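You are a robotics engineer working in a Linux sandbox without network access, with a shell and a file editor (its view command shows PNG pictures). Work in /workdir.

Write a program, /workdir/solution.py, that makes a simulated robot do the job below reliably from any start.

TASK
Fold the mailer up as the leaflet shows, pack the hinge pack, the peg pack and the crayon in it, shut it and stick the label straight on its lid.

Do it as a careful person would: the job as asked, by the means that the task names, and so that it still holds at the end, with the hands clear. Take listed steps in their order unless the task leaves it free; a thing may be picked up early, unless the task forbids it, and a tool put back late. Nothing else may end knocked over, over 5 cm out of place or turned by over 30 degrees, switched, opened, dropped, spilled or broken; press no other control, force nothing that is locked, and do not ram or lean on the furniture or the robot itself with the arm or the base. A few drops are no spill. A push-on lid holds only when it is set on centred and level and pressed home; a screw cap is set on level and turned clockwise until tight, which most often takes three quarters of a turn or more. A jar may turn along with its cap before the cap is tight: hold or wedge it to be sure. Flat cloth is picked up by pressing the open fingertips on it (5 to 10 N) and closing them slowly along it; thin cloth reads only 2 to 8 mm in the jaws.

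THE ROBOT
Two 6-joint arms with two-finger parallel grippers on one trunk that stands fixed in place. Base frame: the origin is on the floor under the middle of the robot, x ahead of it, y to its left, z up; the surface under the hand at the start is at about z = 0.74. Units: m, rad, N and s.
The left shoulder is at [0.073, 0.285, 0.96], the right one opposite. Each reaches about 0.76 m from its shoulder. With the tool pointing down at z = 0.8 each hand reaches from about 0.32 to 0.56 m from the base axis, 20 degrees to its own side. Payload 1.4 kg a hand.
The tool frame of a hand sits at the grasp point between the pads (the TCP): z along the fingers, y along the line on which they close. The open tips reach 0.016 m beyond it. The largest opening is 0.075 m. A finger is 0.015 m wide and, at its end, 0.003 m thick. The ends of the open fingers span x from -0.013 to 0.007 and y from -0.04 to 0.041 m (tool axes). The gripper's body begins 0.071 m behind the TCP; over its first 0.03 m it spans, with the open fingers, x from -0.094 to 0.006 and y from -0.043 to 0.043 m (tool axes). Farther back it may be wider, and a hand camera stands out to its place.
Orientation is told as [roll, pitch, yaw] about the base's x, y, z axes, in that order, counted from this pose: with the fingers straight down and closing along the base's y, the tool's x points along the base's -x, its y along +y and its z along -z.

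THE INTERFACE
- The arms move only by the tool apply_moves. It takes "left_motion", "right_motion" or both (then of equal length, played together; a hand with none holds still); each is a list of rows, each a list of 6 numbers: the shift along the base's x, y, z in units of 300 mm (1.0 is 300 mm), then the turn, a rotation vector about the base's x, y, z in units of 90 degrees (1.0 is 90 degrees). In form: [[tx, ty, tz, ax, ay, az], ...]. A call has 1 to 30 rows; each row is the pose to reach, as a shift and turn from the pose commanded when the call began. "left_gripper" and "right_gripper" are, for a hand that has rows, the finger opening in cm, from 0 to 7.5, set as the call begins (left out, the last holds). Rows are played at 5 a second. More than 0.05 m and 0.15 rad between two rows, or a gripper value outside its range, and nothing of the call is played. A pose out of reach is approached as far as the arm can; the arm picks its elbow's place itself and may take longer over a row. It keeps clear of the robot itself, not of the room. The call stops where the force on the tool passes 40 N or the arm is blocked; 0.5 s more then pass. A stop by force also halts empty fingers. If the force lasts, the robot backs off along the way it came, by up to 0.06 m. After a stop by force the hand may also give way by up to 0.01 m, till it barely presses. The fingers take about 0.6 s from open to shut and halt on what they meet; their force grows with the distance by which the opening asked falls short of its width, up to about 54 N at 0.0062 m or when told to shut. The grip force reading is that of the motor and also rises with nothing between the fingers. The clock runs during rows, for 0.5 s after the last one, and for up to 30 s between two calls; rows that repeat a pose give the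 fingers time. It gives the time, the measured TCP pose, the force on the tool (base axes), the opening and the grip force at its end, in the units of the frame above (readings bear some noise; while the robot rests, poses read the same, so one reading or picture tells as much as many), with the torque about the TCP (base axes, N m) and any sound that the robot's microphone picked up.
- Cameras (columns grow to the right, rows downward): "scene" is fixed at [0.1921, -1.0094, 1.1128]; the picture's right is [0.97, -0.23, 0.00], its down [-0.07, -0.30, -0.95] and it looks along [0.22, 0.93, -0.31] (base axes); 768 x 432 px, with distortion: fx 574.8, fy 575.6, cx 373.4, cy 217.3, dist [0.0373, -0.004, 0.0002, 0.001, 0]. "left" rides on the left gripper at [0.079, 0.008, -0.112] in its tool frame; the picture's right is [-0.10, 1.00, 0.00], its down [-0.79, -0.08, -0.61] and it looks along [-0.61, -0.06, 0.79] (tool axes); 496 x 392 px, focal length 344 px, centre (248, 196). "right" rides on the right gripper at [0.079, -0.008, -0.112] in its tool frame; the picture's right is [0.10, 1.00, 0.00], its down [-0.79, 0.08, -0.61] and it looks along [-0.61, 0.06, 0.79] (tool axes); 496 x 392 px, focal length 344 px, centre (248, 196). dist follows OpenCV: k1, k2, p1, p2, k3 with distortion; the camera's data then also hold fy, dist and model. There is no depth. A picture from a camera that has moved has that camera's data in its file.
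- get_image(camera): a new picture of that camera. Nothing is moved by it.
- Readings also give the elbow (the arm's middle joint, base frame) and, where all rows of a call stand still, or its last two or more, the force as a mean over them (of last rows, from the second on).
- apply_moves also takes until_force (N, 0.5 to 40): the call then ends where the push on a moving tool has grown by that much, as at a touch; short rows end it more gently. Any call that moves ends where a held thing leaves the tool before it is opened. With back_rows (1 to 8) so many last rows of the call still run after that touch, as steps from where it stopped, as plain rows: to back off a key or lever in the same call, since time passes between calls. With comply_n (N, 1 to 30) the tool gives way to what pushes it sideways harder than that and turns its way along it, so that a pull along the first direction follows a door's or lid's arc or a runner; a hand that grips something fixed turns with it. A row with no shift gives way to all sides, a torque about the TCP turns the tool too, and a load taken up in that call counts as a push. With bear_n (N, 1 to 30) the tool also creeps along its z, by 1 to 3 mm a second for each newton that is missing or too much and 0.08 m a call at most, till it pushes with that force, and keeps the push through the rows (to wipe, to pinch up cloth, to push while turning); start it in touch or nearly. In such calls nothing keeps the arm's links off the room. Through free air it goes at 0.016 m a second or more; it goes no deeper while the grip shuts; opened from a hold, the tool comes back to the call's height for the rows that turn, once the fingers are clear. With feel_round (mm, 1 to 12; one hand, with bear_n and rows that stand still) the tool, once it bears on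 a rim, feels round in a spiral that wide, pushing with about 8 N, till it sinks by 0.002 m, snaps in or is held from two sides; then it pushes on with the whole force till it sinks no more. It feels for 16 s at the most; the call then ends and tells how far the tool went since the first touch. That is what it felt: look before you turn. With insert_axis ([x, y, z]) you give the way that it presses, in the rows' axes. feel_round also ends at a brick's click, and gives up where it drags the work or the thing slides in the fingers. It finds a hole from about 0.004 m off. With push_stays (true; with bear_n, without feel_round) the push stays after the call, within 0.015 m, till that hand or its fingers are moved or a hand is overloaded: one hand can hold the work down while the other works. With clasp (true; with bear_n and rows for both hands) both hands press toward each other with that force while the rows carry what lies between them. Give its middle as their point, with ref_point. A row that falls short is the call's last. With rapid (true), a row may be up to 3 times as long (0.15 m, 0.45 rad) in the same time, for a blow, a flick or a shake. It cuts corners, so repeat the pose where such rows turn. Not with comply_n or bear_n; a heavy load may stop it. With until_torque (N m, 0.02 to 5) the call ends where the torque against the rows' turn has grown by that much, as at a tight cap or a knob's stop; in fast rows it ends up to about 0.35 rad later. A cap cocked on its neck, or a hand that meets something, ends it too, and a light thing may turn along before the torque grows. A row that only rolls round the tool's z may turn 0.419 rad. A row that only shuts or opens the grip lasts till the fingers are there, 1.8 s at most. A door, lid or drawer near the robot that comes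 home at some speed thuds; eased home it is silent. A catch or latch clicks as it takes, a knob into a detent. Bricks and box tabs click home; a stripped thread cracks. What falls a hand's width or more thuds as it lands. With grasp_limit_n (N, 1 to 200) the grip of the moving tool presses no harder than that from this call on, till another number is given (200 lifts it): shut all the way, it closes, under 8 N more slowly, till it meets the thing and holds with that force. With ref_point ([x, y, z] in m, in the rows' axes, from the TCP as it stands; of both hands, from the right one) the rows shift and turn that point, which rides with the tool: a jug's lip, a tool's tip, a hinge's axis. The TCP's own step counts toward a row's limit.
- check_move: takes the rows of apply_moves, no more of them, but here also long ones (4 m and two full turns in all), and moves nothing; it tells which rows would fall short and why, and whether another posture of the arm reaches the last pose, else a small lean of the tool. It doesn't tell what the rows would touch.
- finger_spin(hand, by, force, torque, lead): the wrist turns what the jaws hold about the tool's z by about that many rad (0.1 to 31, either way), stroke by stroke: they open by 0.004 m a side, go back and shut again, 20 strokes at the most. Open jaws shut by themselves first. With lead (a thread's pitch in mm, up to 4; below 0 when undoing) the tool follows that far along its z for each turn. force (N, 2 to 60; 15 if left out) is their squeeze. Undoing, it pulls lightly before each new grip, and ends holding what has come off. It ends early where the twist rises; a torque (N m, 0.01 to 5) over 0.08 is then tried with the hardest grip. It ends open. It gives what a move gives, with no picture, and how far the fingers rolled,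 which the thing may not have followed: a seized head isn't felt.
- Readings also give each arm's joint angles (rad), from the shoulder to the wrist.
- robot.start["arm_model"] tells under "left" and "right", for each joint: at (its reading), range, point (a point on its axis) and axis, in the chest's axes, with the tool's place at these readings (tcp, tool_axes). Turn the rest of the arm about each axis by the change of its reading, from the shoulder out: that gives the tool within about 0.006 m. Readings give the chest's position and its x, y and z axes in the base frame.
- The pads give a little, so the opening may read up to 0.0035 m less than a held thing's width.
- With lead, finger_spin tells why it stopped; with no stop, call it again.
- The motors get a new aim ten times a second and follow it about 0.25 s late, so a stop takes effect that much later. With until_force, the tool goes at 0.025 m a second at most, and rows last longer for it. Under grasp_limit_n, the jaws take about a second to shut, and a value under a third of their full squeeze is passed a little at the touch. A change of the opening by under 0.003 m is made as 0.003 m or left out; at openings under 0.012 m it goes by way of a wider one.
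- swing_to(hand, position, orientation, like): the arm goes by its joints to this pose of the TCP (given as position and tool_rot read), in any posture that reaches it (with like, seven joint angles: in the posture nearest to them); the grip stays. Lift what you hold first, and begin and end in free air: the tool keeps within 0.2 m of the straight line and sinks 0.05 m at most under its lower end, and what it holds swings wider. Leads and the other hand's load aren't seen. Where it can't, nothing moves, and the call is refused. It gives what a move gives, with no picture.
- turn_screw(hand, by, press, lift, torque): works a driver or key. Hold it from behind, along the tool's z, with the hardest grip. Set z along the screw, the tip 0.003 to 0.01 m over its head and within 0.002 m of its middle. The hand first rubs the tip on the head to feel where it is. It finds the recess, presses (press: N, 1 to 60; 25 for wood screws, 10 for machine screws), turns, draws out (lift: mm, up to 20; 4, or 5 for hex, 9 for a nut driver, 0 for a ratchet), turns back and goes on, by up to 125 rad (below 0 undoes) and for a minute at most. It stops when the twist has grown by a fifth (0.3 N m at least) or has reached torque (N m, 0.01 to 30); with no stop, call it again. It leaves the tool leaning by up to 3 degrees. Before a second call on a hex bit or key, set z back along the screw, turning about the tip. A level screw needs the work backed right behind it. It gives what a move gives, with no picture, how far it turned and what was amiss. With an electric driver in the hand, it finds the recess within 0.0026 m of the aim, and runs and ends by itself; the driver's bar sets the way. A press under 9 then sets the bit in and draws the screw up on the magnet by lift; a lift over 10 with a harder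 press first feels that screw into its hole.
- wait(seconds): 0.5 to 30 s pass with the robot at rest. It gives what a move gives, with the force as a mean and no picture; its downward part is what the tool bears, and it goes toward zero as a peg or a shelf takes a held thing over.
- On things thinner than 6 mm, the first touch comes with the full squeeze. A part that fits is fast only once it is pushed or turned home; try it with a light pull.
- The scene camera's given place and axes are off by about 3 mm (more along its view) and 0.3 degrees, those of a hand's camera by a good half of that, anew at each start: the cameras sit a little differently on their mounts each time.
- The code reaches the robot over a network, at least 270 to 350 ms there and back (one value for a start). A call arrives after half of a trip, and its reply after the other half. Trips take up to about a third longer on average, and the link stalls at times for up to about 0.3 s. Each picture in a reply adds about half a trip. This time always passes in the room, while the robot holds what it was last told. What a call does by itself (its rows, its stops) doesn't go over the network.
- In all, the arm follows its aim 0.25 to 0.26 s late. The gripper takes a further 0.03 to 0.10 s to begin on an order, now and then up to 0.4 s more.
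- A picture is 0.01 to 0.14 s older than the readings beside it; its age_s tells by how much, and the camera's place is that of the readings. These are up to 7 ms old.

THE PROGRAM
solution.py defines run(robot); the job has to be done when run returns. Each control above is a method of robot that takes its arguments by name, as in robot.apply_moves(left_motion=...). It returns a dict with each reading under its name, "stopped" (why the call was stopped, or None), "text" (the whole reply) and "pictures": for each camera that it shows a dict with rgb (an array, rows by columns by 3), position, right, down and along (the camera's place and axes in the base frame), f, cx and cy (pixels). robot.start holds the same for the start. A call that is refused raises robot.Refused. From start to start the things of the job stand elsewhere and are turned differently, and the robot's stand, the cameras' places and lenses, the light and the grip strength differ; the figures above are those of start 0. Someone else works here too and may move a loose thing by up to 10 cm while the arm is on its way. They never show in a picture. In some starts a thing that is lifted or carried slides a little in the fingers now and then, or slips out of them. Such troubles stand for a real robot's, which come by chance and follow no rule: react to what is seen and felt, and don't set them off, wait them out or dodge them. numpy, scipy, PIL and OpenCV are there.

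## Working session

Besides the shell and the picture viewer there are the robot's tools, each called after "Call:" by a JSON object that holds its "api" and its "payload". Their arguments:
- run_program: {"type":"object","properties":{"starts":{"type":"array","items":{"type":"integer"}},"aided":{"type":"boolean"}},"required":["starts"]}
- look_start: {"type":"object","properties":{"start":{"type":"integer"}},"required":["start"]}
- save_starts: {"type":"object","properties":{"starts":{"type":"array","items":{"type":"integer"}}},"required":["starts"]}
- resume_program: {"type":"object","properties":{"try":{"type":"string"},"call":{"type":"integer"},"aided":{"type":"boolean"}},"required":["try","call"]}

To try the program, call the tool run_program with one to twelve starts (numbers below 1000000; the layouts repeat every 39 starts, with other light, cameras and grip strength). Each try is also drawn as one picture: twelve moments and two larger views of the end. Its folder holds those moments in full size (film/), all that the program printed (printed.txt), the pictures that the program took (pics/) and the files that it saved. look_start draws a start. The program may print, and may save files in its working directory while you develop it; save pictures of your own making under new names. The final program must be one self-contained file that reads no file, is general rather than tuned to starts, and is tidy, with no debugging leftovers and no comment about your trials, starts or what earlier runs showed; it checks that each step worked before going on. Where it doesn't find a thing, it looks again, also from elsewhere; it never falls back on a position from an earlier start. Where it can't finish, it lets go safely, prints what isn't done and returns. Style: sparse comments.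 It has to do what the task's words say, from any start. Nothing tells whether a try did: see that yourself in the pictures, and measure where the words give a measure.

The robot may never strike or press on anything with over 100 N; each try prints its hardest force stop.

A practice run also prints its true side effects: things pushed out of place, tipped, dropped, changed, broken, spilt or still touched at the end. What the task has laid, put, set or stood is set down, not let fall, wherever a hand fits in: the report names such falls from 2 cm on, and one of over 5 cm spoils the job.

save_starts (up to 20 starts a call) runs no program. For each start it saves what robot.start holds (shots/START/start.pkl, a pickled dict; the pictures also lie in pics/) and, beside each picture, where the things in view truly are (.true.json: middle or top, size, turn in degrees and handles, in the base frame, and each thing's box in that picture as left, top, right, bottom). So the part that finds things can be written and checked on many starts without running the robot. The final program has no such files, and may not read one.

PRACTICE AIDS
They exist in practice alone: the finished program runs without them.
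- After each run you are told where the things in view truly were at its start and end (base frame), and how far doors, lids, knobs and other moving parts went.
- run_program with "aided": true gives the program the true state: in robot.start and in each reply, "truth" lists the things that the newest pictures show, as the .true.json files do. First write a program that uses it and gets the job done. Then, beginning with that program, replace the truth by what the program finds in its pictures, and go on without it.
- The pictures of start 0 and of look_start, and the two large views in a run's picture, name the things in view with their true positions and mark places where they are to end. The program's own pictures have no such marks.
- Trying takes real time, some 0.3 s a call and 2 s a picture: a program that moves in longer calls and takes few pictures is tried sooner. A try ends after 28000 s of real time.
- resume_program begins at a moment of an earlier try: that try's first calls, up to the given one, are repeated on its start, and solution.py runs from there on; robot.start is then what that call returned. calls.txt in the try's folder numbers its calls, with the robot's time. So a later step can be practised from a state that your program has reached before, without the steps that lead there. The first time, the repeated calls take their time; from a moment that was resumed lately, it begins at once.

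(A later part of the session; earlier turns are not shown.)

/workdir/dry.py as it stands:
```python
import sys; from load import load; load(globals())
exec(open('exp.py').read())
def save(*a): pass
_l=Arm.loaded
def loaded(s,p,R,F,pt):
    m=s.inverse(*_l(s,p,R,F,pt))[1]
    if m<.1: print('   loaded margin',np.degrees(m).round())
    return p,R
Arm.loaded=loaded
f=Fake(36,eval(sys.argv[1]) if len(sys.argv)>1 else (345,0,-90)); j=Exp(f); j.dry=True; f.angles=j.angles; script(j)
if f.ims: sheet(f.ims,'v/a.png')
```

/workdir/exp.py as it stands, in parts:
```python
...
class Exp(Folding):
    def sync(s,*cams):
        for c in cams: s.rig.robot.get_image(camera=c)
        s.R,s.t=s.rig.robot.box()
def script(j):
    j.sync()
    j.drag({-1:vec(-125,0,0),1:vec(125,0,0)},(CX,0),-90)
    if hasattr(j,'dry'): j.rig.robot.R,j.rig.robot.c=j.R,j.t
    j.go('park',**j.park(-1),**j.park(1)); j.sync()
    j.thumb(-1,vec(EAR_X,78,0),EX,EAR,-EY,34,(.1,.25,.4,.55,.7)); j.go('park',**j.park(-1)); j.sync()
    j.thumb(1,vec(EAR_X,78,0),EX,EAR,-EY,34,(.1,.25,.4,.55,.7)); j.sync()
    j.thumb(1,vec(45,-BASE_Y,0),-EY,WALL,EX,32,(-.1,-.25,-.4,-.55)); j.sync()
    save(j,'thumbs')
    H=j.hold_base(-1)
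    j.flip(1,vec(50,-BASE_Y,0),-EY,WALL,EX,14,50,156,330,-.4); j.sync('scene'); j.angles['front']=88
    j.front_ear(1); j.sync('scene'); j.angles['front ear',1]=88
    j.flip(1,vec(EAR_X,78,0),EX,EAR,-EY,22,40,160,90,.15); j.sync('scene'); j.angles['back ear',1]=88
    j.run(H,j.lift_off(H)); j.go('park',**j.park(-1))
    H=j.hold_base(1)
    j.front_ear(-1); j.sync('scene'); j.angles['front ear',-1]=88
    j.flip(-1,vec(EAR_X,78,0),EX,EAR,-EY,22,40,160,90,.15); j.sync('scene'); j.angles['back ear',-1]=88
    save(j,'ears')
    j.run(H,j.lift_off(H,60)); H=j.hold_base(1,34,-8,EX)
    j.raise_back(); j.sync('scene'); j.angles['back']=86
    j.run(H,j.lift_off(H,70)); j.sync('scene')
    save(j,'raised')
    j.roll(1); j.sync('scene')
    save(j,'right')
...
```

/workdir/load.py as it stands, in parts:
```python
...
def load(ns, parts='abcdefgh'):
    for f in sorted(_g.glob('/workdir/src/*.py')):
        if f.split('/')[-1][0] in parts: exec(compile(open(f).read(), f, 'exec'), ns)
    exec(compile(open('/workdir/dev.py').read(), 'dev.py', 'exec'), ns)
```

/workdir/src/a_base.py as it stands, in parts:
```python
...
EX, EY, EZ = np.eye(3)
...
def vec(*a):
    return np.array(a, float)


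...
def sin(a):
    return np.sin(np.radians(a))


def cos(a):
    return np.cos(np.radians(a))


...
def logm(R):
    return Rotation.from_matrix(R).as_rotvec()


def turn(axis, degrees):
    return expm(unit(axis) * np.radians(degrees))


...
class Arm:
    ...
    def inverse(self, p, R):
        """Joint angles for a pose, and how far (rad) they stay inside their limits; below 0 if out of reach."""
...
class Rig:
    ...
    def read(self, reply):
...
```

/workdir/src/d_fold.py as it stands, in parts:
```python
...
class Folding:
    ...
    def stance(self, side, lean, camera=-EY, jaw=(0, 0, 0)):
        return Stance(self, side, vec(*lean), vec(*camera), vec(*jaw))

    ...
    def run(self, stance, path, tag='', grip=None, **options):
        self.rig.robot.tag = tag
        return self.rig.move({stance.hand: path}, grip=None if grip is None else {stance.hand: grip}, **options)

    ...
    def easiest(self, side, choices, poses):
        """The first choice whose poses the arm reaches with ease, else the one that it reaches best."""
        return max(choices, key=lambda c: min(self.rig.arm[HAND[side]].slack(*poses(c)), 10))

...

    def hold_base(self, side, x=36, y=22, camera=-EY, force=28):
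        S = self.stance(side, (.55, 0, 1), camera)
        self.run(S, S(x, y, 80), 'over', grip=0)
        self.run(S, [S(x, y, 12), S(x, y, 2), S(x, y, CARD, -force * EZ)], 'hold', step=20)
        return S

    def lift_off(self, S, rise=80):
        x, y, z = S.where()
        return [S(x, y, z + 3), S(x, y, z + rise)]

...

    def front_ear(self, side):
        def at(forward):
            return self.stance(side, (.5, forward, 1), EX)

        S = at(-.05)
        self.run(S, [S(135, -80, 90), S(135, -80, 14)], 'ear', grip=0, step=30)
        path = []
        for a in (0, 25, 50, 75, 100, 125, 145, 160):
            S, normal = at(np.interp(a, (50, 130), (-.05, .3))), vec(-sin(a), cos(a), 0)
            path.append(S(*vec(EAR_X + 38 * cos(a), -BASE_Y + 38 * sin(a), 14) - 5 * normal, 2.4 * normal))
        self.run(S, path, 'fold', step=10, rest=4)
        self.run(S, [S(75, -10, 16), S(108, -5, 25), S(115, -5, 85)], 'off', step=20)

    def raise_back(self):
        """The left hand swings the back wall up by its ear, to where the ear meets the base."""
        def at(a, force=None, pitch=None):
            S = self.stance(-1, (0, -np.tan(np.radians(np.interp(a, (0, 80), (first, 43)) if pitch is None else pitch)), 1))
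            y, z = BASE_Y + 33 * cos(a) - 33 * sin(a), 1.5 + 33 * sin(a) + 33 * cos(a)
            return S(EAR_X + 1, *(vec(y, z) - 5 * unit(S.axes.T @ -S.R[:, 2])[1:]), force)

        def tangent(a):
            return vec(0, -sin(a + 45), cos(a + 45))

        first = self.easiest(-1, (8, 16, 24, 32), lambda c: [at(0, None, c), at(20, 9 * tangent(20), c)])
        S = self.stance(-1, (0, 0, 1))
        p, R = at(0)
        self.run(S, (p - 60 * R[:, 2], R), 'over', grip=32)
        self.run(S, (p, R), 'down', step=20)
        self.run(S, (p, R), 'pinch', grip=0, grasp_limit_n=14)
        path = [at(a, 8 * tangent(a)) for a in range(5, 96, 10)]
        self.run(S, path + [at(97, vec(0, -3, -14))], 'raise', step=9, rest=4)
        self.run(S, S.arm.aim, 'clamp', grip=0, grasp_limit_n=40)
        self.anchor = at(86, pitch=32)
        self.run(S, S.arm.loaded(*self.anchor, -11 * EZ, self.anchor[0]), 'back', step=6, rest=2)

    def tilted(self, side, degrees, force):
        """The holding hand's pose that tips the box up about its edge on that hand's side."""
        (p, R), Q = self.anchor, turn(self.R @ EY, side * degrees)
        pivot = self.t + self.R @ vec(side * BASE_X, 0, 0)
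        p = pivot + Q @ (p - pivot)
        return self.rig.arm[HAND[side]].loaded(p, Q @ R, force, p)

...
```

View /workdir/v/a.png

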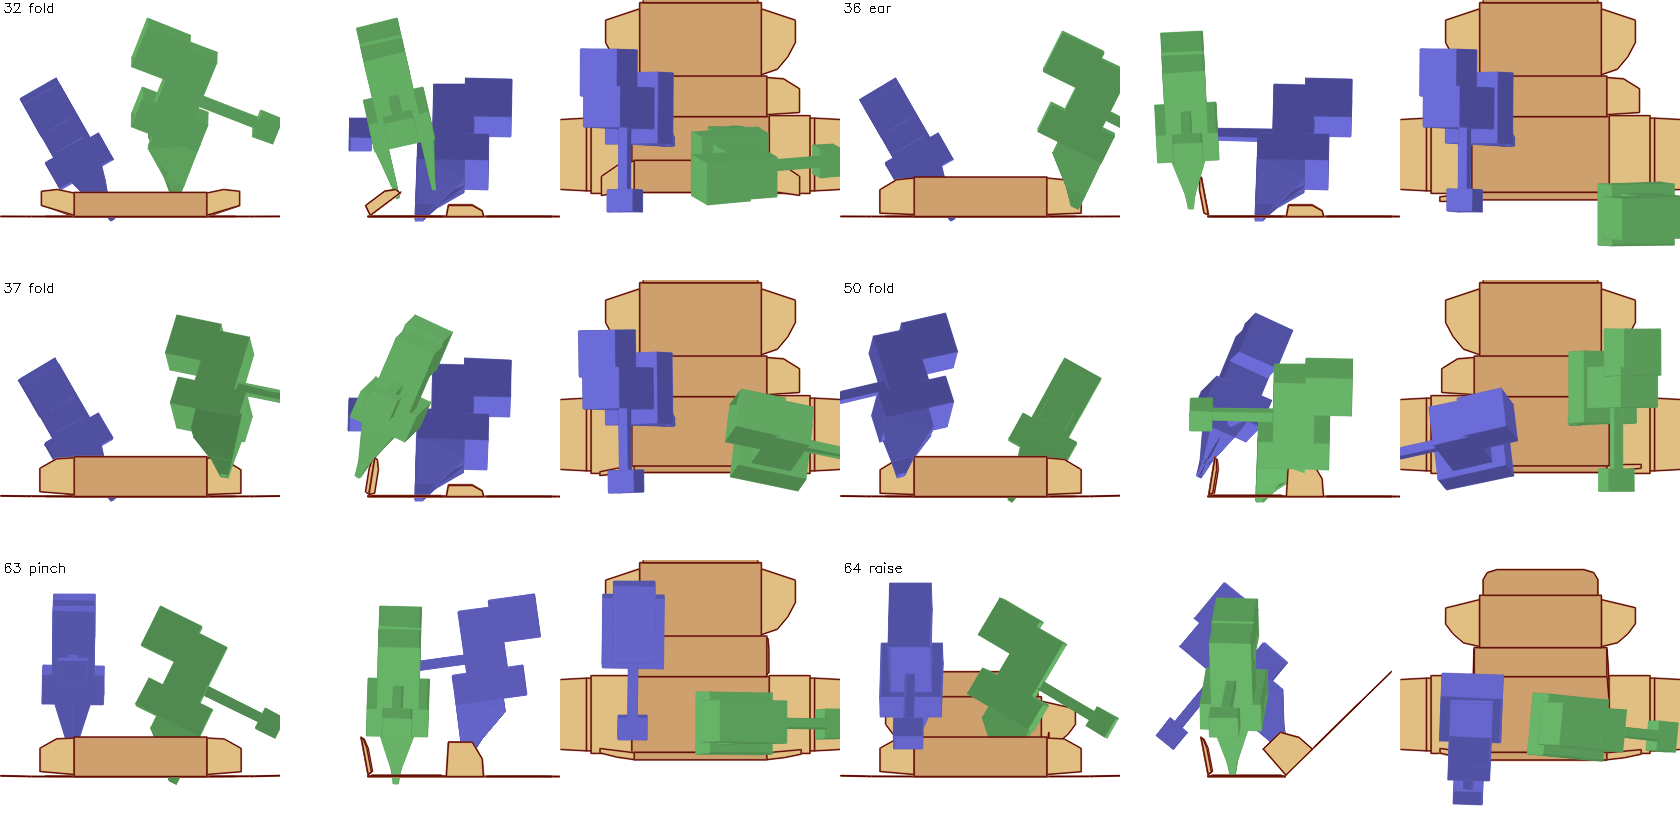

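```bash
cd /workdir && python - <<'E'
import re
s=open('src/d_fold.py').read()
a=s.index("    def front_ear(self, side):"); b=s.index("    def raise_back(self):")
s=s[:a]+'''    def front_ear(self, side):
        """Takes a standing ear between the pads and turns it in about its crease."""
        up = vec(0, -sin(8), cos(8))

        def at(a, height=27, roll=None):
            S = self.stance(side, up, -(turn(up, a if roll is None else roll) @ EX))
            return S(*vec(EAR_X, -BASE_Y, 1.5) + turn(up, a) @ EX * 30 + height * up)

        first = self.easiest(side, (5, 12, 20, 28), lambda c: [at(0, 27, c), at(0, 90, c)])
        S = self.stance(side, up)
        self.run(S, at(0, 90, first), 'over', grip=44, spin=12)
        self.run(S, at(0, 27, first), 'down', step=25)
        self.run(S, at(first), 'pinch', grip=0, grasp_limit_n=20, step=5)
        self.run(S, [at(a) for a in np.linspace(first, 152, 18)[1:]], 'turn', rest=10)
        self.run(S, [at(a) for a in np.linspace(152, 100, 8)[1:]], 'back')
        self.run(S, [at(92), at(92), at(88, 90)], 'off', grip=24, grasp_limit_n=200, step=20)

'''+s[b:]
s=s.replace("self.run(S, path + [at(97, vec(0, -3, -14))], 'raise', step=9, rest=4)","for pose in path + [at(97, vec(0, -3, -14))]: self.run(S, pose, 'raise', step=9)")
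s=s.replace("path = [at(a, 8 * tangent(a)) for a in range(5, 96, 10)]","path = [at(a, 6.5 * tangent(a) - EZ * np.interp(a, (10, 40, 60, 90), (0, 8, 6, 2))) for a in range(5, 96, 10)]")
s=s.replace("at(97, vec(0, -3, -14))","at(95, vec(0, -2, -12))")
open('src/d_fold.py','w').write(s)
e=open('exp.py').read()
a=e.index("def script(j):"); b=e.index("    H=j.hold_base(-1)")
e=e[:a]+"RESUME=('022_start25','thumbs')\ndef script(j):\n    j.sync('scene')\n"+e[b:]
e=e.replace("H=j.hold_base(1,34,-8,EX)","H=j.hold_base(1,8,0,EX)").replace("156,330,-.4","146,330,-.4")
open('exp.py','w').write(e)
E
cat exp.py; grep -n "spin" src/a_base.py; python dry.py "(388,-6,-95)" | cut -c1-200
```

```text
CX=float(os.environ.get('CX',385))
class Exp(Folding):
    def sync(s,*cams):
        for c in cams: s.rig.robot.get_image(camera=c)
        s.R,s.t=s.rig.robot.box()
RESUME=('022_start25','thumbs')
def script(j):
    j.sync('scene')
    H=j.hold_base(-1)
    j.flip(1,vec(50,-BASE_Y,0),-EY,WALL,EX,14,50,146,330,-.4); j.sync('scene'); j.angles['front']=88
    j.front_ear(1); j.sync('scene'); j.angles['front ear',1]=88
    j.flip(1,vec(EAR_X,78,0),EX,EAR,-EY,22,40,160,90,.15); j.sync('scene'); j.angles['back ear',1]=88
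    j.run(H,j.lift_off(H)); j.go('park',**j.park(-1))
    H=j.hold_base(1)
    j.front_ear(-1); j.sync('scene'); j.angles['front ear',-1]=88
    j.flip(-1,vec(EAR_X,78,0),EX,EAR,-EY,22,40,160,90,.15); j.sync('scene'); j.angles['back ear',-1]=88
    save(j,'ears')
    j.run(H,j.lift_off(H,60)); H=j.hold_base(1,8,0,EX)
    j.raise_back(); j.sync('scene'); j.angles['back']=86
    j.run(H,j.lift_off(H,70)); j.sync('scene')
    save(j,'raised')
    j.roll(1); j.sync('scene')
    save(j,'right')
_m=Rig.move
def move(s,*a,**k):
    if not _m(s,*a,**k): raise SystemExit('fell short')
    return True
Rig.move=move
135:    def move(self, paths, step=40., spin=8., rest=0, grip=None, **options):
147:            n = int(max(max(np.linalg.norm(d) / step, np.degrees(np.linalg.norm(w)) / spin)
1 over t2 l:23 
2 hold t4 l:48 
3 over t7 r:16 
4 land t9 r:37 
5 fold t15 r:38 
6 off t17 r:52 
7 over t20 r:14 
8 down t22 r:14 
9 pinch t23 r:15 r.tip-/feR=-1 r.fin-/feR=-1 r.tip+/feR=-1 r.fin+/feR=-1
10 turn t30 r:24 r.tip-/feR=-0 r.fin-/feR=-1 r.tip+/feR=5 r.fin+/feR=5 r.fin+/F=-1 r.tip+/F=-0 r.fin-/F=4 r.tip-/F=5
11 back t32 r:52 r.tip-/F=8 r.fin-/F=7 r.tip+/F=3 r.fin+/F=-0
12 off t34 r:43 
13 over t35 r:49 
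14 land t37 r:60 
15 fold t43 r:52 
16 off t45 r:46 
17  t46 l:45 
18 park t48 l:36 
19 over t49 r:49 
20 hold t51 r:58 r.fin-/beR=5 r.body/beR=3
21 over t54 l:12 r.fin-/beR=6 r.body/beR=4
22 down t55 l:12 r.fin-/beR=6 r.body/beR=4
23 pinch t56 l:12 l.tip-/feL=-1 l.fin-/feL=-1 l.tip+/feL=-1 l.fin+/feL=0 r.fin-/beR=6 r.body/beR=4
24 turn t63 l:17 l.tip-/feL=-1 l.fin-/feL=-1 l.tip+/feL=-1 l.fin+/feL=-1 r.fin-/beR=6 r.body/beR=4 l.fin-/F=4 l.tip-/F=7
25  t67 l:52 l.tip-/F=-0 l.fin-/F=-1 r.fin-/beR=6 r.body/beR=4 l.fin+/F=4 l.tip+/F=5
26 back t69 l:52 l.tip-/F=3 l.fin-/F=-0 l.tip+/F=8 l.fin+/F=7 r.fin-/beR=6 r.body/beR=4
27 off t71 l:42 r.fin-/beR=6 r.body/beR=4
28 over t73 l:46 r.fin-/beR=6 r.body/beR=4
29 land t74 l:50 r.fin-/beR=6 r.body/beR=4
30 fold t80 l:45 r.fin-/beR=6 r.body/beR=4
31 off t82 l:40 r.fin-/beR=6 r.body/beR=4
32  t83 r:58 r.body/beR=6
33 over t87 r:57 
34 hold t89 r:63 
35 over t90 l:27 
36 down t91 l:30 
37 pinch t92 l:35 l.tip-/beL=-1 l.fin-/beL=-1 l.tip+/beL=-1 l.fin+/beL=-1
38 raise t94 l:40 l.tip-/beL=-1 l.fin-/beL=0 l.tip+/beL=-1 l.fin+/beL=0
39 raise t95 l:48 l.tip-/beL=-1 l.fin-/beL=4 l.tip+/beL=-1 l.fin+/beL=4 l.body/r.body=17
40 raise t96 l:56 l.tip-/beL=-1 l.fin-/beL=7 l.tip+/beL=-1 l.fin+/beL=7 l.body/r.body=13
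41 raise t97 l:64 l.tip-/beL=-1 l.tip+/beL=-1 l.body/r.body=13
42 raise t98 l:71 l.tip-/beL=-1 l.tip+/beL=-1 l.body/r.body=13
43 raise t99 l:63 l.tip-/beL=5 l.tip+/beL=5 l.body/r.body=13
44 raise t100 l:57 l.body/r.body=13
45 raise t101 l:50 l.body/r.body=13
46 raise t102 l:46 l.body/r.body=13
47 raise t103 l:45 l.fin-/feL=4 l.fin+/feL=4 l.body/r.body=13
48 raise t104 l:45 l.fin-/feL=4 l.fin+/feL=4 l.body/r.body=13
49 clamp t105 l:45 l.fin-/feL=4 l.fin+/feL=4 l.body/r.body=13
50 back t107 l:51 l.body/r.body=13
51  t108 r:61 l.tip-/beL=-1 l.fin-/beL=-0 l.tip+/beL=-1 l.fin+/beL=-0 l.body/L=-1 l.body/T=5 l.body/wL=-1 l.body/r.body=13
52 over t112 l:52 r:28 l.tip-/beL=-1 l.fin-/beL=-0 l.tip+/beL=-1 l.fin+/beL=-0 l.body/L=-1 l.body/T=3 l.body/wL=-1 r.body/T=-1 r.body/L=7
53 under t114 r:26 l.tip-/beL=-1 l.fin-/beL=1 l.tip+/beL=3 l.fin+/beL=5 l.body/L=-1 l.body/T=3 l.body/wL=-1
54 lower t116 l:55 r:27 l.tip-/beL=-1 l.fin-/beL=-0 l.tip+/beL=-1 l.fin+/beL=-0 l.body/L=-1 l.body/T=4 l.body/wL=-1
55 up t120 r:28 l.tip-/beL=-1 l.fin-/beL=-0 l.tip+/beL=-1 l.fin+/beL=-0 l.body/L=-1 l.body/T=5 l.body/wL=-1
56 open t122 r:43 l.tip-/beL=-1 l.fin-/beL=-0 l.tip+/beL=-1 l.fin+/beL=-0 l.body/L=-1 l.body/T=5 l.body/wL=-1
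57 over t124 r:43 l.tip-/beL=-1 l.fin-/beL=-0 l.tip+/beL=-1 l.fin+/beL=-0 l.body/L=-1 l.body/T=5 l.body/wL=-1
58 close t125 r:44 l.tip-/beL=-1 l.fin-/beL=-0 l.tip+/beL=-1 l.fin+/beL=-0 l.body/L=-1 l.body/T=5 l.body/wL=-1 r.tip-/feR=2 r.fin-/feR=5
59 close t127 r:47 l.tip-/beL=-1 l.fin-/beL=-0 l.tip+/beL=-1 l.fin+/beL=-0 l.body/L=-1 l.body/T=5 l.body/wL=-1 r.tip-/feR=-1 r.fin-/feR=0
60 close t128 r:48 l.tip-/beL=-1 l.fin-/beL=-0 l.tip+/beL=-1 l.fin+/beL=-0 l.body/L=-1 l.body/T=5 l.body/wL=-1 r.tip-/feR=-1 r.fin-/feR=-1 r.tip+/feR=-1 r.fin+/feR=-1
```

```bash
cd /workdir && sed -i 's/def hold_base(self, side, x=36, y=22, camera=-EY, force=28):/def hold_base(self, side, x=36, y=22, camera=-EY, force=28, lean=.55):/; s/S = self.stance(side, (.55, 0, 1), camera)/S = self.stance(side, (lean, 0, 1), camera)/' src/d_fold.py && sed -i 's/H=j.hold_base(1,8,0,EX)/H=j.hold_base(1,10,-2,EX,28,.8)/; s/H=j.hold_base(1)$/H=j.hold_base(1,26,14)/' exp.py && python dry.py "(388,-6,-95)" | cut -c1-200 | sed -n '19,21p;32,42p'
```

```text
19 over t49 r:49 
20 hold t51 r:59 r.body/beR=-1
21 over t54 l:12 r.body/beR=-1
32  t83 r:59 r.body/beR=1
33 over t87 r:58 
34 hold t89 r:58 
35 over t90 l:27 
36 down t91 l:30 
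37 pinch t92 l:35 l.tip-/beL=-1 l.fin-/beL=-1 l.tip+/beL=-1 l.fin+/beL=-1
38 raise t94 l:40 l.tip-/beL=-1 l.fin-/beL=0 l.tip+/beL=-1 l.fin+/beL=0
39 raise t95 l:48 l.tip-/beL=-1 l.fin-/beL=4 l.tip+/beL=-1 l.fin+/beL=4
40 raise t96 l:56 l.tip-/beL=-1 l.fin-/beL=7 l.tip+/beL=-1 l.fin+/beL=7
41 raise t97 l:64 l.tip-/beL=-1 l.tip+/beL=-1
42 raise t98 l:71 l.tip-/beL=-1 l.tip+/beL=-1
```

Call:
{"api": "resume_program", "payload": {"try": "022_start25", "call": 27, "aided": true}}

```text
start 25: the program crashed; ended at 97 s after 10 calls; force stops 0; side effects: sp box is still touched; picture: runs/023_start25/film.png
truly, at the start (base frame, m): mailer middle [0.401, -0.025, 0.741], turned -102.0 degrees; hinge pack middle [0.4, 0.317, 0.75], turned -66.0 degrees; mailer inside top [0.405, -0.026, 0.743], turned -102.0 degrees; peg pack middle [0.509, 0.283, 0.749], turned 38.0 degrees; crayon middle [0.332, -0.349, 0.749], turned -53.0 degrees; label middle [0.552, -0.335, 0.815], turned -100.0 degrees; mailer right wall top middle [0.368, -0.182, 0.741], turned to 0.0 degrees (shut 90.0, open 0.0); mailer right inner wall middle [0.361, -0.213, 0.741], turned to 0.0 degrees (shut 90.0, open 0.0); mailer left front ear middle [0.346, 0.108, 0.741], turned to -0.0 degrees (shut 90.0, open 0.0); mailer right outer wall middle [0.375, -0.15, 0.741], turned to -0.0 degrees (shut 90.0, open 0.0); mailer right back ear middle [0.456, -0.158, 0.741], turned to 0.0 degrees (shut 90.0, open 0.0); mailer right front ear middle [0.297, -0.124, 0.741], turned to -0.0 degrees (shut 90.0, open 0.0); mailer left outer wall middle [0.428, 0.099, 0.741], turned to -0.0 degrees (shut 90.0, open 0.0); mailer left wall top middle [0.435, 0.131, 0.741], turned to 0.0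 degrees (shut 90.0, open 0.0); mailer front wall middle [0.32, -0.008, 0.741], turned to 0.0 degrees (shut 90.0, open 0.0); mailer left inner wall middle [0.441, 0.162, 0.741], turned to 0.0 degrees (shut 90.0, open 0.0)
truly, at the end (base frame, m): mailer middle [0.388, -0.006, 0.741], turned -95.0 degrees; hinge pack middle [0.4, 0.317, 0.75], turned -66.0 degrees; mailer inside top [0.392, -0.006, 0.743], turned -95.0 degrees; peg pack middle [0.509, 0.283, 0.749], turned 38.0 degrees; crayon middle [0.332, -0.349, 0.749], turned -53.0 degrees; label middle [0.552, -0.335, 0.815], turned -100.0 degrees; mailer back wall middle [0.471, -0.013, 0.741], turned to 0.0 degrees (shut 90.0, open 0.0); mailer front wall middle [0.327, -0.001, 0.769], turned to 76.2 degrees (shut 90.0, open 0.0); mailer left outer wall middle [0.399, 0.121, 0.742], turned to 0.0 degrees (shut 90.0, open 0.0); mailer left back ear middle [0.479, 0.104, 0.75], turned to 19.9 degrees (shut 90.0, open 0.0); mailer right front ear middle [0.317, -0.119, 0.768], turned to -0.8 degrees (shut 90.0, open 0.0); mailer left front ear middle [0.337, 0.117, 0.768], turned to -0.8 degrees (shut 90.0, open 0.0); mailer left wall top middle [0.401, 0.153, 0.742], turned to 0.1 degrees (shut 90.0, open 0.0); mailer right outer wall middle [0.377, -0.133, 0.741], turned to -0.0 degrees (shut 90.0, open 0.0); mailer lid middle [0.552, -0.02, 0.742], turned to 0.0 degrees (shut 90.0, open 0.0); mailer left inner wall middle [0.404, 0.185, 0.742], turned to -0.0 degrees (shut 90.0, open 0.0)
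truly, parts that move: mailer right wall top turns from 90 (shut) to 0 (open) degrees: 0 at the start, 0 to 0.1 on the way, 0.1 at the end; mailer right inner wall turns from 90 (shut) to 0 (open) degrees: 0 at the start, 0 to 0 on the way, -0 at the end; mailer left front ear turns from 90 (shut) to 0 (open) degrees: -0 at the start, -8.7 to -0 on the way, -0.8 at the end; mailer right outer wall turns from 90 (shut) to 0 (open) degrees: -0 at the start, -0 to -0 on the way, -0 at the end; mailer right back ear turns from 90 (shut) to 0 (open) degrees: 0 at the start, 0 to 43 on the way, 18.6 at the end; mailer right front ear turns from 90 (shut) to 0 (open) degrees: -0 at the start, -8.7 to -0 on the way, -0.8 at the end; mailer left outer wall turns from 90 (shut) to 0 (open) degrees: -0 at the start, -0 to 0.1 on the way, 0 at the end; mailer left wall top turns from 90 (shut) to 0 (open) degrees: 0 at the start, 0 to 0.1 on the way, 0.1 at the end
Traceback (most recent call last):
  File "solution.py", line 7, in run
    script(j)
    ~~~~~~^^^
  File "<string>", line 11, in script
  File "/workdir/src/d_fold.py", line 168, in front_ear
    self.run(S, at(0, 90, first), 'over', grip=44, spin=12)
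    ~~~~~~~~^^^^^^^^^^^^^^^^^^^^^^^^^^^^^^^^^^^^^^^^^^^^^^^
  File "/workdir/src/d_fold.py", line 42, in run
    return self.rig.move({stance.hand: path}, grip=None if grip is None else {stance.hand: grip}, **options)
           ~~~~~~~~~~~~~^^^^^^^^^^^^^^^^^^^^^^^^^^^^^^^^^^^^^^^^^^^^^^^^^^^^^^^^^^^^^^^^^^^^^^^^^^^^^^^^^^^^
  File "<string>", line 26, in move
  File "/workdir/src/a_base.py", line 159, in move
    self.read(self.robot.apply_moves(**options))
              ~~~~~~~~~~~~~~~~~~~~~~^^^^^^^^^^^
  File "dev.py", line 31, in call
    r=f(**k); s.n+=1; s.note(r); j=s.job
Refused: row 1 steps farther than a row can; nothing moved
```

```bash
cd /workdir && sed -i "s/grip=44, spin=12)/grip=44)/" src/d_fold.py && sed -i 's/50,146,330/50,152,330/' exp.py && ./lg 023 | tail -n 8
```

```text
29 over t80 L(-38,21,81) d(-2,-1,1) F(-1,-2,-0) g0  M388,-6,-95 beR?=19 F=14 beL=20
30 hold t83 L(-41,18,-4) d(50,53,82) F(-3,1,28) g0  M388,-6,-95 beR?=19 F=14 beL=20
31 over t84 R(49,-97,55) d(-1,-0,-1) F(-2,1,0) g50  M388,-6,-95 beR?=19 F=14 beL=20
32 land t86 R(49,-98,4) d(-1,-1,3) F(1,0,6) g50  M388,-6,-95 beR?=19 F=14 beL=20
33 fold t93 R(47,11,39) d(-12,-8,13) F(1,-3,6) g50  M388,-6,-95 feL=-8 beR=19 feR=-8 F=139 beL=20
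34  t94 R(47,11,39) d(-12,-8,13) F(1,-4,6) g50  M388,-6,-95 feL=-9 beR=19 feR=-9 F=139 beL=20
35 off t96 R(48,-40,80) d(-2,2,-1) F(-1,2,0) g50  M388,-6,-95 beR?=19 F=76 beL=20
36 img scene M388,-6,-95 beR?=19 F=76 beL=20
```

Call:
{"api": "resume_program", "payload": {"try": "022_start25", "call": 27, "aided": true}}

```text
start 25: the program crashed; ended at 201 s after 55 calls; force stops 0; side effects: sp box is still touched; sp box left back ear is still touched; picture: runs/024_start25/film.png
truly, at the start (base frame, m): mailer middle [0.401, -0.025, 0.741], turned -102.0 degrees; hinge pack middle [0.4, 0.317, 0.75], turned -66.0 degrees; mailer inside top [0.405, -0.026, 0.743], turned -102.0 degrees; peg pack middle [0.509, 0.283, 0.749], turned 38.0 degrees; crayon middle [0.332, -0.349, 0.749], turned -53.0 degrees; label middle [0.552, -0.335, 0.815], turned -100.0 degrees; mailer right wall top middle [0.368, -0.182, 0.741], turned to 0.0 degrees (shut 90.0, open 0.0); mailer right inner wall middle [0.361, -0.213, 0.741], turned to 0.0 degrees (shut 90.0, open 0.0); mailer left front ear middle [0.346, 0.108, 0.741], turned to -0.0 degrees (shut 90.0, open 0.0); mailer right outer wall middle [0.375, -0.15, 0.741], turned to -0.0 degrees (shut 90.0, open 0.0); mailer right back ear middle [0.456, -0.158, 0.741], turned to 0.0 degrees (shut 90.0, open 0.0); mailer right front ear middle [0.297, -0.124, 0.741], turned to -0.0 degrees (shut 90.0, open 0.0); mailer left outer wall middle [0.428, 0.099, 0.741], turned to -0.0 degrees (shut 90.0, open 0.0); mailer left wall top middle [0.435, 0.131, 0.741], turned to 0.0 degrees (shut 90.0, open 0.0); mailer front wall middle [0.32, -0.008, 0.741], turned to 0.0 degrees (shut 90.0, open 0.0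); mailer left inner wall middle [0.441, 0.162, 0.741], turned to 0.0 degrees (shut 90.0, open 0.0)
truly, at the end (base frame, m): mailer middle [0.394, -0.006, 0.745], turned -88.0 degrees; hinge pack middle [0.4, 0.317, 0.75], turned -66.0 degrees; mailer inside top [0.398, -0.006, 0.747], turned -88.0 degrees; peg pack middle [0.509, 0.283, 0.749], turned 38.0 degrees; crayon middle [0.332, -0.349, 0.749], turned -53.0 degrees; label middle [0.552, -0.335, 0.815], turned -100.0 degrees; mailer left back ear middle [0.448, 0.092, 0.785], turned to 87.4 degrees (shut 90.0, open 0.0); mailer front wall middle [0.333, -0.009, 0.769], turned to 78.3 degrees (shut 90.0, open 0.0); mailer left outer wall middle [0.39, 0.121, 0.745], turned to 0.0 degrees (shut 90.0, open 0.0); mailer left front ear middle [0.352, 0.09, 0.774], turned to 83.8 degrees (shut 90.0, open 0.0); mailer back wall middle [0.469, -0.004, 0.769], turned to 39.7 degrees (shut 90.0, open 0.0); mailer left lid wing middle [0.525, 0.107, 0.825], turned to 0.1 degrees (shut 90.0, open 0.0); mailer right front ear middle [0.359, -0.105, 0.774], turned to 84.4 degrees (shut 90.0, open 0.0); mailer left wall top middle [0.388, 0.153, 0.745], turned to 0.1 degrees (shut 90.0, open 0.0); mailer right back ear middle [0.455, -0.101, 0.785], turned to 86.6 degrees (shut 90.0, open 0.0); mailer left inner wall middle [0.387, 0.185, 0.745], turned to -0.0 degrees (shut 90.0, open 0.0)
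truly, parts that move: mailer right wall top turns from 90 (shut) to 0 (open) degrees: 0 at the start, 0 to 0.1 on the way, 0.1 at the end; mailer right inner wall turns from 90 (shut) to 0 (open) degrees: 0 at the start, 0 to 0 on the way, -0 at the end; mailer left front ear turns from 90 (shut) to 0 (open) degrees: -0 at the start, -16 to 150.8 on the way, 83.8 at the end; mailer right outer wall turns from 90 (shut) to 0 (open) degrees: -0 at the start, -0 to -0 on the way, 0 at the end; mailer right back ear turns from 90 (shut) to 0 (open) degrees: 0 at the start, 0 to 161.6 on the way, 86.6 at the end; mailer right front ear turns from 90 (shut) to 0 (open) degrees: -0 at the start, -16 to 151.7 on the way, 84.4 at the end; mailer left outer wall turns from 90 (shut) to 0 (open) degrees: -0 at the start, -0 to 0.1 on the way, 0 at the end; mailer left wall top turns from 90 (shut) to 0 (open) degrees: 0 at the start, 0 to 0.1 on the way, 0.1 at the end
fell short
```

```bash
cd /workdir && ./lg 024
```

```text
/workdir/runs/024_start25
28 img scene M388,-6,-95 beR?=19 F=14 beL?=20
29 over t80 L(-38,21,81) d(-2,-1,1) F(-1,-2,-0) g0  M388,-6,-95 beR?=19 F=14 beL=20
30 hold t83 L(-41,18,-4) d(50,53,82) F(-3,1,28) g0  M388,-6,-95 beR?=19 F=14 beL=20
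31 over t84 R(50,-98,55) d(-0,-1,-1) F(-1,1,-0) g50  M388,-6,-95 beR?=19 F=14 beL=20
32 land t86 R(49,-98,4) d(-1,-0,3) F(2,-1,4) g50  M388,-6,-95 beR?=19 F=14 beL=20
33 fold t93 R(49,14,38) d(-11,-3,19) F(2,-2,8) g50  M388,-6,-95 feL=-15 beR=19 feR=-15 F=142 beL=20
34  t94 R(49,14,38) d(-11,-3,19) F(1,-4,7) g50  M388,-6,-95 feL=-16 beR=19 feR=-16 F=142 beL=20
35 off t96 R(48,-40,80) d(-2,2,-0) F(0,1,-1) g50  M388,-6,-95 feL=-3 beR?=19 feR=-3 F=78 beL=20
36 img scene M388,-6,-95 feL=-3 beR?=19 feR=-3 F=78 beL=20
37 over t102 R(124,-65,90) d(-1,1,-0) F(-1,2,-1) g44  M388,-6,-95 feL=-3 beR?=19 feR=-3 F=78 beL=20
38 down t104 R(124,-57,30) d(-1,1,2) F(1,-1,1) g44  M388,-6,-95 feL=-3 beR?=19 feR=-3 F=78 beL=20
39 pinch t105 R(124,-51,29) d(0,-3,-1) F(-0,1,0) g23  M388,-6,-95 feL=-3 beR?=19 feR=7 F=78 beL=20
40 turn t112 R(80,-47,31) d(12,-4,1) F(4,0,1) g2  M388,-6,-95 feL=-3 beR?=19 feR=152 F=80 beL=20
41 back t114 R(94,-36,34) d(5,-7,2) F(1,-1,-0) g2  M388,-6,-95 feL=-3 beR?=19 feR=103 F=79 beL=20
42 off t116 R(96,-37,93) d(0,0,-2) F(-1,2,-0) g24  M388,-6,-95 feL=-3 beR?=19 feR=84 F=78 beL=20
43 img scene M388,-6,-95 feL=-3 beR?=19 feR=84 F=78 beL=20
44 over t118 R(136,77,58) d(1,-1,0) F(1,-0,1) g40  M388,-6,-95 feL=-3 beR=19 feR?=84 F=78 beL=20
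45 land t120 R(135,79,8) d(-0,1,5) F(1,-2,5) g40  M388,-6,-95 feL=-3 beR=19 feR?=84 F=78 beL=20
46 fold t126 R(38,77,20) d(-0,2,6) F(1,-1,1) g40  M388,-6,-95 feL=-3 beR=162 feR?=84 F=78 beL=20
47 off t128 R(87,80,69) d(-1,2,-3) F(-1,3,-0) g40  M388,-6,-95 feL=-3 beR=87 feR=84 F=78 beL=20
48 img scene M388,-6,-95 feL=-3 beR=87 feR=84 F=78 beL=20
49  t131 L(-40,18,77) d(0,-1,-1) F(-1,1,-0) g0  M388,-6,-95 feL=-3 beR=87 feR=84 F=78 beL=20
50 park t133 L(-215,-17,130) d(-0,3,0) F(-0,1,0) g0  M388,-6,-95 feL?=-3 beR=87 feR=84 F?=78 beL?=20
51 over t134 R(28,15,77) d(2,1,-3) F(0,1,1) g0  M388,-6,-95 feL=-3 beR=87 feR=84 F=78 beL?=20
52 hold t137 R(32,10,-3) d(-63,52,77) F(4,1,28) g0  M388,-6,-95 feL=-3 beR=87 feR=84 F=78 beL?=20
53 over t140 L(-126,-67,90) d(-1,0,-1) F(-0,1,-1) g44  M388,-6,-95 feL=-3 beR=87 feR=84 F=78 beL?=20
54 down t142 L(-124,-58,30) d(1,0,2) F(0,-0,1) g44  M388,-6,-95 feL=-3 beR=87 feR=84 F=78 beL?=20
55 pinch t144 L(-125,-56,29) d(-0,-1,0) F(-0,-0,0) g23  M388,-6,-95 feL=-3 beR=87 feR=84 F=78 beL?=20
56 turn t151 L(-77,-39,34) d(-3,-2,3) F(-3,-0,-3) g2  M388,-6,-95 feL=134 beR=87 feR=84 F=80 beL?=20
57  t154 L(-72,-45,32) d(-3,-1,2) F(-2,0,1) g2  M388,-6,-95 feL=151 beR=87 feR=84 F=80 beL?=20
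58 back t157 L(-93,-31,35) d(-3,-3,3) F(-1,-1,-1) g2  M388,-6,-95 feL=101 beR=87 feR=84 F=80 beL=20
59 off t159 L(-97,-38,92) d(-1,-1,-3) F(1,-0,-1) g24  M388,-6,-95 feL=84 beR=87 feR=84 F=79 beL?=20
60 img scene M388,-6,-95 feL=84 beR=87 feR=84 F=79 beL?=20
61 over t161 L(-136,78,60) d(-0,0,2) F(1,1,0) g40  M388,-6,-95 feL?=84 beR=87 feR=84 F=79 beL=20
62 land t163 L(-135,79,7) d(0,1,5) F(-1,-1,3) g40  M388,-6,-95 feL?=84 beR=87 feR=84 F=79 beL=20
63 fold t169 L(-39,76,20) d(-2,2,7) F(-1,-1,1) g40  M388,-6,-95 feL=84 beR=87 feR=84 F=79 beL=161
64 off t171 L(-87,79,68) d(1,1,-3) F(1,2,0) g40  M388,-6,-95 feL=84 beR=87 feR=84 F=79 beL=87
65 img scene M388,-6,-95 feL=84 beR=87 feR=84 F=79 beL=87
== ears at call 65, real 245s
66  t174 R(30,8,56) d(-1,-2,-1) F(0,1,-1) g0  M388,-6,-95 feL=84 beR=87 feR=84 F=79 beL=87
67 over t177 R(11,-1,77) d(1,1,-3) F(-1,1,-1) g0  M388,-6,-95 feL=84 beR=87 feR=84 F=79 beL=87
68 hold t180 R(20,-9,-8) d(-78,76,70) F(6,-2,30) g0  M388,-6,-95 feL=84 beR=87 feR=84 F=79 beL=87
69 over t182 L(-96,81,93) d(0,2,4) F(1,3,0) g32  M388,-6,-95 feL=84 beR=87 feR=84 F=79 beL=87
70 down t183 L(-94,88,34) d(2,0,4) F(-1,0,0) g32  M388,-6,-95 feL=84 beR=87 feR=84 F=79 beL=87
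71 pinch t186 L(-97,86,31) d(-1,-1,1) F(-1,-1,1) g2  M388,-6,-95 feL=84 beR=87 feR=84 F=79 beL=91
72 raise t188 L(-97,82,32) d(-2,22,-6) F(-2,2,-3) g2  M388,-6,-95 feL=84 beR=87 feR=84 F=79 beL=91 B=2
73 raise t189 L(-97,79,33) d(0,34,1) F(0,6,-1) g2  M388,-6,-95 feL=84 beR=87 feR=84 F=79 beL=91 B=7
74 raise t190 L(-97,76,34) d(6,50,13) F(0,9,-0) g2  M388,-6,-95 feL=84 beR=87 feR=84 F=79 beL=91 B=12
75 raise t192 L(-97,72,34) d(12,69,25) F(0,9,2) g2  M388,-6,-95 feL=84 beR=87 feR=84 F=79 beL=91 B=18
76 raise t193 L(-99,66,35) d(15,79,33) F(-0,10,3) g2  M387,-6,-94 feL=84 beR=87 feR=84 F=78 beL=90 B=23
77 raise t195 L(-101,59,35) d(15,80,37) F(1,10,3) g2  M384,-4,-92 feL=84 beR=87 feR=84 F=78 beL=90 B=27
78 raise t196 L(-103,52,35) d(15,79,40) F(-1,10,2) g2  M382,-3,-91 feL=84 beR=87 feR=84 F=78 beL=90 B=32
79 raise t197 L(-105,45,35) d(13,73,43) F(-0,12,1) g2  M381,-3,-90 feL=84 beR=87 feR=84 F=78 beL=89 B=37
80 raise t198 L(-105,43,35) d(12,72,44) F(-1,10,3) g2  M380,-3,-90 feL=84 beR=87 feR=84 F=78 beL=89 B=40
81 raise t199 L(-105,42,34) d(12,72,47) F(-1,9,4) g2  M380,-2,-90 feL=84 beR=87 feR=84 F=78 beL=89 B=41
82 raise t201 L(-104,55,44) d(21,95,67) F(-1,0,1) g2 stopped in row 2 (left hand): the arm was blocked; the commanded pose is now the measured  stops so far: 1 stopped in row 2 (left hand): the arm was blocked; the comma
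```

```bash
cd /workdir && cat > lag.py <<'E'
import sys; from load import load; load(globals(),'ab')
d=sorted(glob.glob(f'/workdir/runs/{sys.argv[1]}*'))[0]; f=open(d+'/rec.pkl','rb')
S=pickle.load(open('/workdir/shots/25/start.pkl','rb')); arm={h:Arm(S['arm_model'][h],vec(0,0,960)) for h in HANDS}
want=list(map(int,sys.argv[2:]))
while True:
    try: x=pickle.load(f)
    except EOFError: break
    if x['n'] not in want: continue
    r=x['r']
    for h in HANDS:
        p=np.array(r[h+'_position'])*1e3; R=Rotation.from_euler('xyz',r[h+'_tool_rot']).as_matrix()@TOOL_DOWN
        q0,_=arm[h].inverse(p,R); q1,_=arm[h].inverse(*x['aim'][h])
        if abs(q1-q0).max()>.05: print(x['n'],x['tag'],h,np.degrees(q1-q0),np.linalg.norm(p-x['aim'][h][0]).round(),np.degrees(np.linalg.norm(logm(R@x['aim'][h][1].T))).round(),np.array(r[h+'_force']),np.array(r[h+'_wrist_torque'])*1e3)
E
python lag.py 022 9 11 16 23 26 29 60 64; python lag.py 024 72 74 76 78 80 81 82
```

```text
9 level left [ 0.4  9.   4.2  5.5  1.7 -1. ] 118.0 19.0 [-2.5  2.4 29.4] [-850.  -40.  -50.]
11 roll left [ -0.9   9.3   3.6  -5.9 -12.3   3.4] 113.0 14.0 [-1.7 -2.  28.9] [-370.    0.   10.]
16 level right [ 0.4  8.3  4.2  5.3  1.2 -1.1] 110.0 18.0 [-4.1 -2.7 29.2] [1040. -130.   60.]
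23 level right [ 0.5  6.8  4.  -1.5 -2.3  0.7] 70.0 10.0 [ 3.5  0.5 27.8] [-20. 930.  20.]
26 roll right [ -0.2   8.6   2.8 -13.7   3.5  -5.2] 90.0 7.0 [-0.8  0.7 30.3] [-180. -880.  -30.]
29 hold left [ 0.4  8.1  4.1 -0.5 10.7 -3. ] 105.0 15.0 [-0.6  1.8 27.8] [-100.   60.  -90.]
60 hold right [0.2 8.  4.1 5.2 2.8 0.2] 106.0 18.0 [-2.7 -3.5 30.4] [   0. -160.    0.]
64 raise left [ 1.1  4.3  3.5 16.5 -7.7  0.4] 127.0 26.0 [0.5 0.2 0.8] [-40. 110.   0.]
64 raise right [0.3 8.9 4.8 6.2 6.1 0.1] 123.0 21.0 [0.5 0.1 0.7] [ 40. -10. -10.]
72 raise left [ 0.6 -0.7  0.   4.7 -1.6  0.4] 21.0 4.0 [ 1.7  1.4 -3.4] [ -30. -190.  -50.]
72 raise right [0.2 8.4 3.9 8.8 5.1 0.3] 124.0 22.0 [-3.5 -5.8 30.6] [110. -80.  10.]
74 raise left [ 0.8  0.6  1.4  8.1 -2.6  0.7] 49.0 10.0 [ 9.  -1.1 -0.2] [ 20. -70. -80.]
74 raise right [0.2 8.3 4.  8.7 5.2 0.4] 124.0 22.0 [-3.6 -3.9 30. ] [  80. -110.  -20.]
76 raise left [ 1.4  1.8  2.7 11.9 -3.5  1. ] 83.0 17.0 [10.3 -0.6  2.9] [  60. -120.  -90.]
76 raise right [0.2 8.3 3.9 8.8 5.6 0.3] 124.0 22.0 [-3.8 -4.1 28.9] [ 100. -120.   10.]
78 raise left [ 1.6  1.6  2.9 11.8 -4.5  0.3] 85.0 17.0 [10.1  0.6  1.6] [ -10. -210.   40.]
78 raise right [0.3 8.2 4.  8.5 6.8 0.3] 123.0 22.0 [-3.3 -6.4 31.2] [ 100. -170.   70.]
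80 raise left [ 1.7  1.3  2.8 11.1 -5.1  0.1] 81.0 16.0 [10.   0.   2.9] [  20. -250.   10.]
80 raise right [0.2 8.2 4.  8.4 7.2 0.1] 123.0 22.0 [-3.2 -3.4 29.9] [ 100. -110.    0.]
81 raise left [ 1.8  1.7  2.9 10.8 -5.1  0.6] 83.0 16.0 [9.2 0.1 4. ] [  40. -230.   10.]
81 raise right [0.3 8.2 4.  8.4 7.4 0.2] 123.0 22.0 [-3.  -2.7 29.3] [ 110. -180.   20.]
82 raise left [ 1.6  3.   3.2 15.3 -6.9  0.7] 112.0 23.0 [0.3 0.6 0.6] [-50.  60.  50.]
82 raise right [ 0.4  8.9  4.4 10.6  9.6 -0.1] 142.0 26.0 [0.7 0.8 1. ] [ 30. -30.   0.]
```

```bash
cd /workdir && python - <<'E'
s=open('src/d_fold.py').read()
a=s.index("    def raise_back(self):"); b=s.index("    def tilted(self")
s=s[:a]+'''    def raise_back(self):
        """The left hand swings the back wall up by its ear, to where the ear meets the base."""
        def at(a, pitch, force=None):
            S = self.stance(-1, (0, -sin(pitch), cos(pitch)))
            y, z = BASE_Y + 24 * cos(a) - 38 * sin(a), 1.5 + 24 * sin(a) + 38 * cos(a)
            return S(EAR_X + 1, y + 9 * sin(pitch), z - 9 * cos(pitch), force)

        def push(a, size):
            return vec(0, -sin(a + 58), cos(a + 58)) * size

        first = self.easiest(-1, (0, 6, 12, 18, 24), lambda c: [at(0, c), at(20, c + 20, push(20, 3))])
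        self.rig.robot.log('   first', first)
        S = self.stance(-1, (0, 0, 1))
        p, R = at(0, first)
        self.run(S, (p - 50 * R[:, 2], R), 'over', grip=32)
        self.run(S, (p - 3 * EZ, R), 'down', step=20)
        self.run(S, (p - 3 * EZ, R), 'pinch', grip=0, grasp_limit_n=45)
        path = [at(a, min(first + a, 42), push(a, np.interp(a + first, (35, 50), (2, 8))) - EZ * np.interp(a, (30, 60), (0, 10)))
                for a in range(10, 100, 10)]
        for pose in path: self.run(S, pose, 'raise', step=9)
        self.run(S, at(95, 42, -20 * EZ), 'stop', step=9, rest=2)
        self.anchor = at(86, 33)
        self.run(S, S.arm.loaded(*self.anchor, -11 * EZ, self.anchor[0]), 'back', step=6, rest=2, grip=0, grasp_limit_n=200)

'''+s[b:]
open('src/d_fold.py','w').write(s)
e=open('exp.py').read()
a=e.index("RESUME="); b=e.index("    j.run(H,j.lift_off(H,60))")
e=e[:a]+'''RESUME=('024_start25','ears')
def script(j):
    j.sync('scene'); H=j.stance(1,(.55,0,1))
    if not hasattr(j,'dry'):
        f=open('/workdir/runs/024_start25/rec.pkl','rb')
        while (x:=pickle.load(f))['n']!=82: pass
        p,R=x['aim']['left']; p0,R0=j.rig.arm['left'].aim
        print(j.rig.robot.r.check_move(left_motion=[np.r_[(p-p0)/300,logm(R@R0.T)/(np.pi/2)].tolist()])['text'][:400]); j.rig.robot.n+=1
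'''+e[b:]
open('exp.py','w').write(e)
E
python dry.py "(388,-6,-95)" | cut -c1-200 | head -24
```

```text
1  t2 r:13 
2 over t5 r:19 
3 hold t7 r:58 
   first 0
4 over t9 l:11 
5 down t11 l:15 
6 pinch t12 l:21 
7 raise t13 l:32 
8 raise t14 l:51 
9 raise t16 l:68 
10 raise t17 l:56 
11 raise t18 l:52 
12 raise t19 l:50 
13 raise t20 l:48 
14 raise t21 l:47 
15 raise t22 l:46 
16 stop t24 l:45 
17 back t25 l:50 
18  t27 r:58 l.body/L=0 l.body/wL=0
19 over t31 l:50 r:28 l.body/L=0 l.body/wL=-0 r.body/T=3
20 under t33 r:26 l.body/L=0 l.body/wL=-0
21 lower t35 l:52 r:27 l.body/L=0 l.body/wL=-0
22 up t39 r:28 l.body/L=0 l.body/wL=0
23 open t40 r:43 l.body/L=0 l.body/wL=0
```

Call:
{"api": "resume_program", "payload": {"try": "024_start25", "call": 38, "aided": true}}

```text
start 25: the program crashed; ended at 116 s after 7 calls; force stops 1, the hardest at 44 N; side effects: sp box is still touched; picture: runs/025_start25/film.png
truly, at the start (base frame, m): mailer middle [0.401, -0.025, 0.741], turned -102.0 degrees; hinge pack middle [0.4, 0.317, 0.75], turned -66.0 degrees; mailer inside top [0.405, -0.026, 0.743], turned -102.0 degrees; peg pack middle [0.509, 0.283, 0.749], turned 38.0 degrees; crayon middle [0.332, -0.349, 0.749], turned -53.0 degrees; label middle [0.552, -0.335, 0.815], turned -100.0 degrees; mailer right wall top middle [0.368, -0.182, 0.741], turned to 0.0 degrees (shut 90.0, open 0.0); mailer right inner wall middle [0.361, -0.213, 0.741], turned to 0.0 degrees (shut 90.0, open 0.0); mailer left front ear middle [0.346, 0.108, 0.741], turned to -0.0 degrees (shut 90.0, open 0.0); mailer right outer wall middle [0.375, -0.15, 0.741], turned to -0.0 degrees (shut 90.0, open 0.0); mailer right back ear middle [0.456, -0.158, 0.741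], turned to 0.0 degrees (shut 90.0, open 0.0); mailer right front ear middle [0.297, -0.124, 0.741], turned to -0.0 degrees (shut 90.0, open 0.0); mailer left outer wall middle [0.428, 0.099, 0.741], turned to -0.0 degrees (shut 90.0, open 0.0); mailer left wall top middle [0.435, 0.131, 0.741], turned to 0.0 degrees (shut 90.0, open 0.0); mailer front wall middle [0.32, -0.008, 0.741], turned to 0.0 degrees (shut 90.0, open 0.0); mailer left inner wall middle [0.441, 0.162, 0.741], turned to 0.0 degrees (shut 90.0, open 0.0)
truly, at the end (base frame, m): mailer middle [0.384, -0.007, 0.741], turned -94.0 degrees; hinge pack middle [0.4, 0.317, 0.75], turned -66.0 degrees; mailer inside top [0.388, -0.007, 0.743], turned -94.0 degrees; peg pack middle [0.509, 0.283, 0.749], turned 38.0 degrees; crayon middle [0.332, -0.349, 0.749], turned -53.0 degrees; label middle [0.552, -0.335, 0.815], turned -100.0 degrees; mailer right front ear middle [0.315, -0.121, 0.768], turned to -1.6 degrees (shut 90.0, open 0.0); mailer back wall middle [0.467, -0.013, 0.741], turned to -0.0 degrees (shut 90.0, open 0.0); mailer front wall middle [0.324, -0.003, 0.77], turned to 78.2 degrees (shut 90.0, open 0.0); mailer left outer wall middle [0.394, 0.12, 0.742], turned to 0.0 degrees (shut 90.0, open 0.0); mailer left back ear middle [0.474, 0.104, 0.75], turned to 19.9 degrees (shut 90.0, open 0.0); mailer right outer wall middle [0.375, -0.134, 0.742], turned to 0.0 degrees (shut 90.0, open 0.0); mailer right wall top middle [0.372, -0.167, 0.742], turned to 0.1 degrees (shut 90.0, open 0.0); mailer left front ear middle [0.332, 0.116, 0.768], turned to -2.8 degrees (shut 90.0, open 0.0); mailer right inner wall middle [0.37, -0.198, 0.742], turned to -0.0 degrees (shut 90.0, open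 0.0); mailer left wall top middle [0.396, 0.152, 0.742], turned to 0.1 degrees (shut 90.0, open 0.0)
truly, parts that move: mailer right wall top turns from 90 (shut) to 0 (open) degrees: 0 at the start, 0 to 0.1 on the way, 0.1 at the end; mailer right inner wall turns from 90 (shut) to 0 (open) degrees: 0 at the start, 0 to 0 on the way, -0 at the end; mailer left front ear turns from 90 (shut) to 0 (open) degrees: -0 at the start, -16 to -0 on the way, -2.8 at the end; mailer right outer wall turns from 90 (shut) to 0 (open) degrees: -0 at the start, -0 to -0 on the way, 0 at the end; mailer right back ear turns from 90 (shut) to 0 (open) degrees: 0 at the start, 0 to 18.6 on the way, 18.6 at the end; mailer right front ear turns from 90 (shut) to 0 (open) degrees: -0 at the start, -16 to -0 on the way, -1.6 at the end; mailer left outer wall turns from 90 (shut) to 0 (open) degrees: -0 at the start, -0 to 0.1 on the way, 0 at the end; mailer left wall top turns from 90 (shut) to 0 (open) degrees: 0 at the start, 0 to 0.1 on the way, 0.1 at the end
every row is in reach
fell short
```

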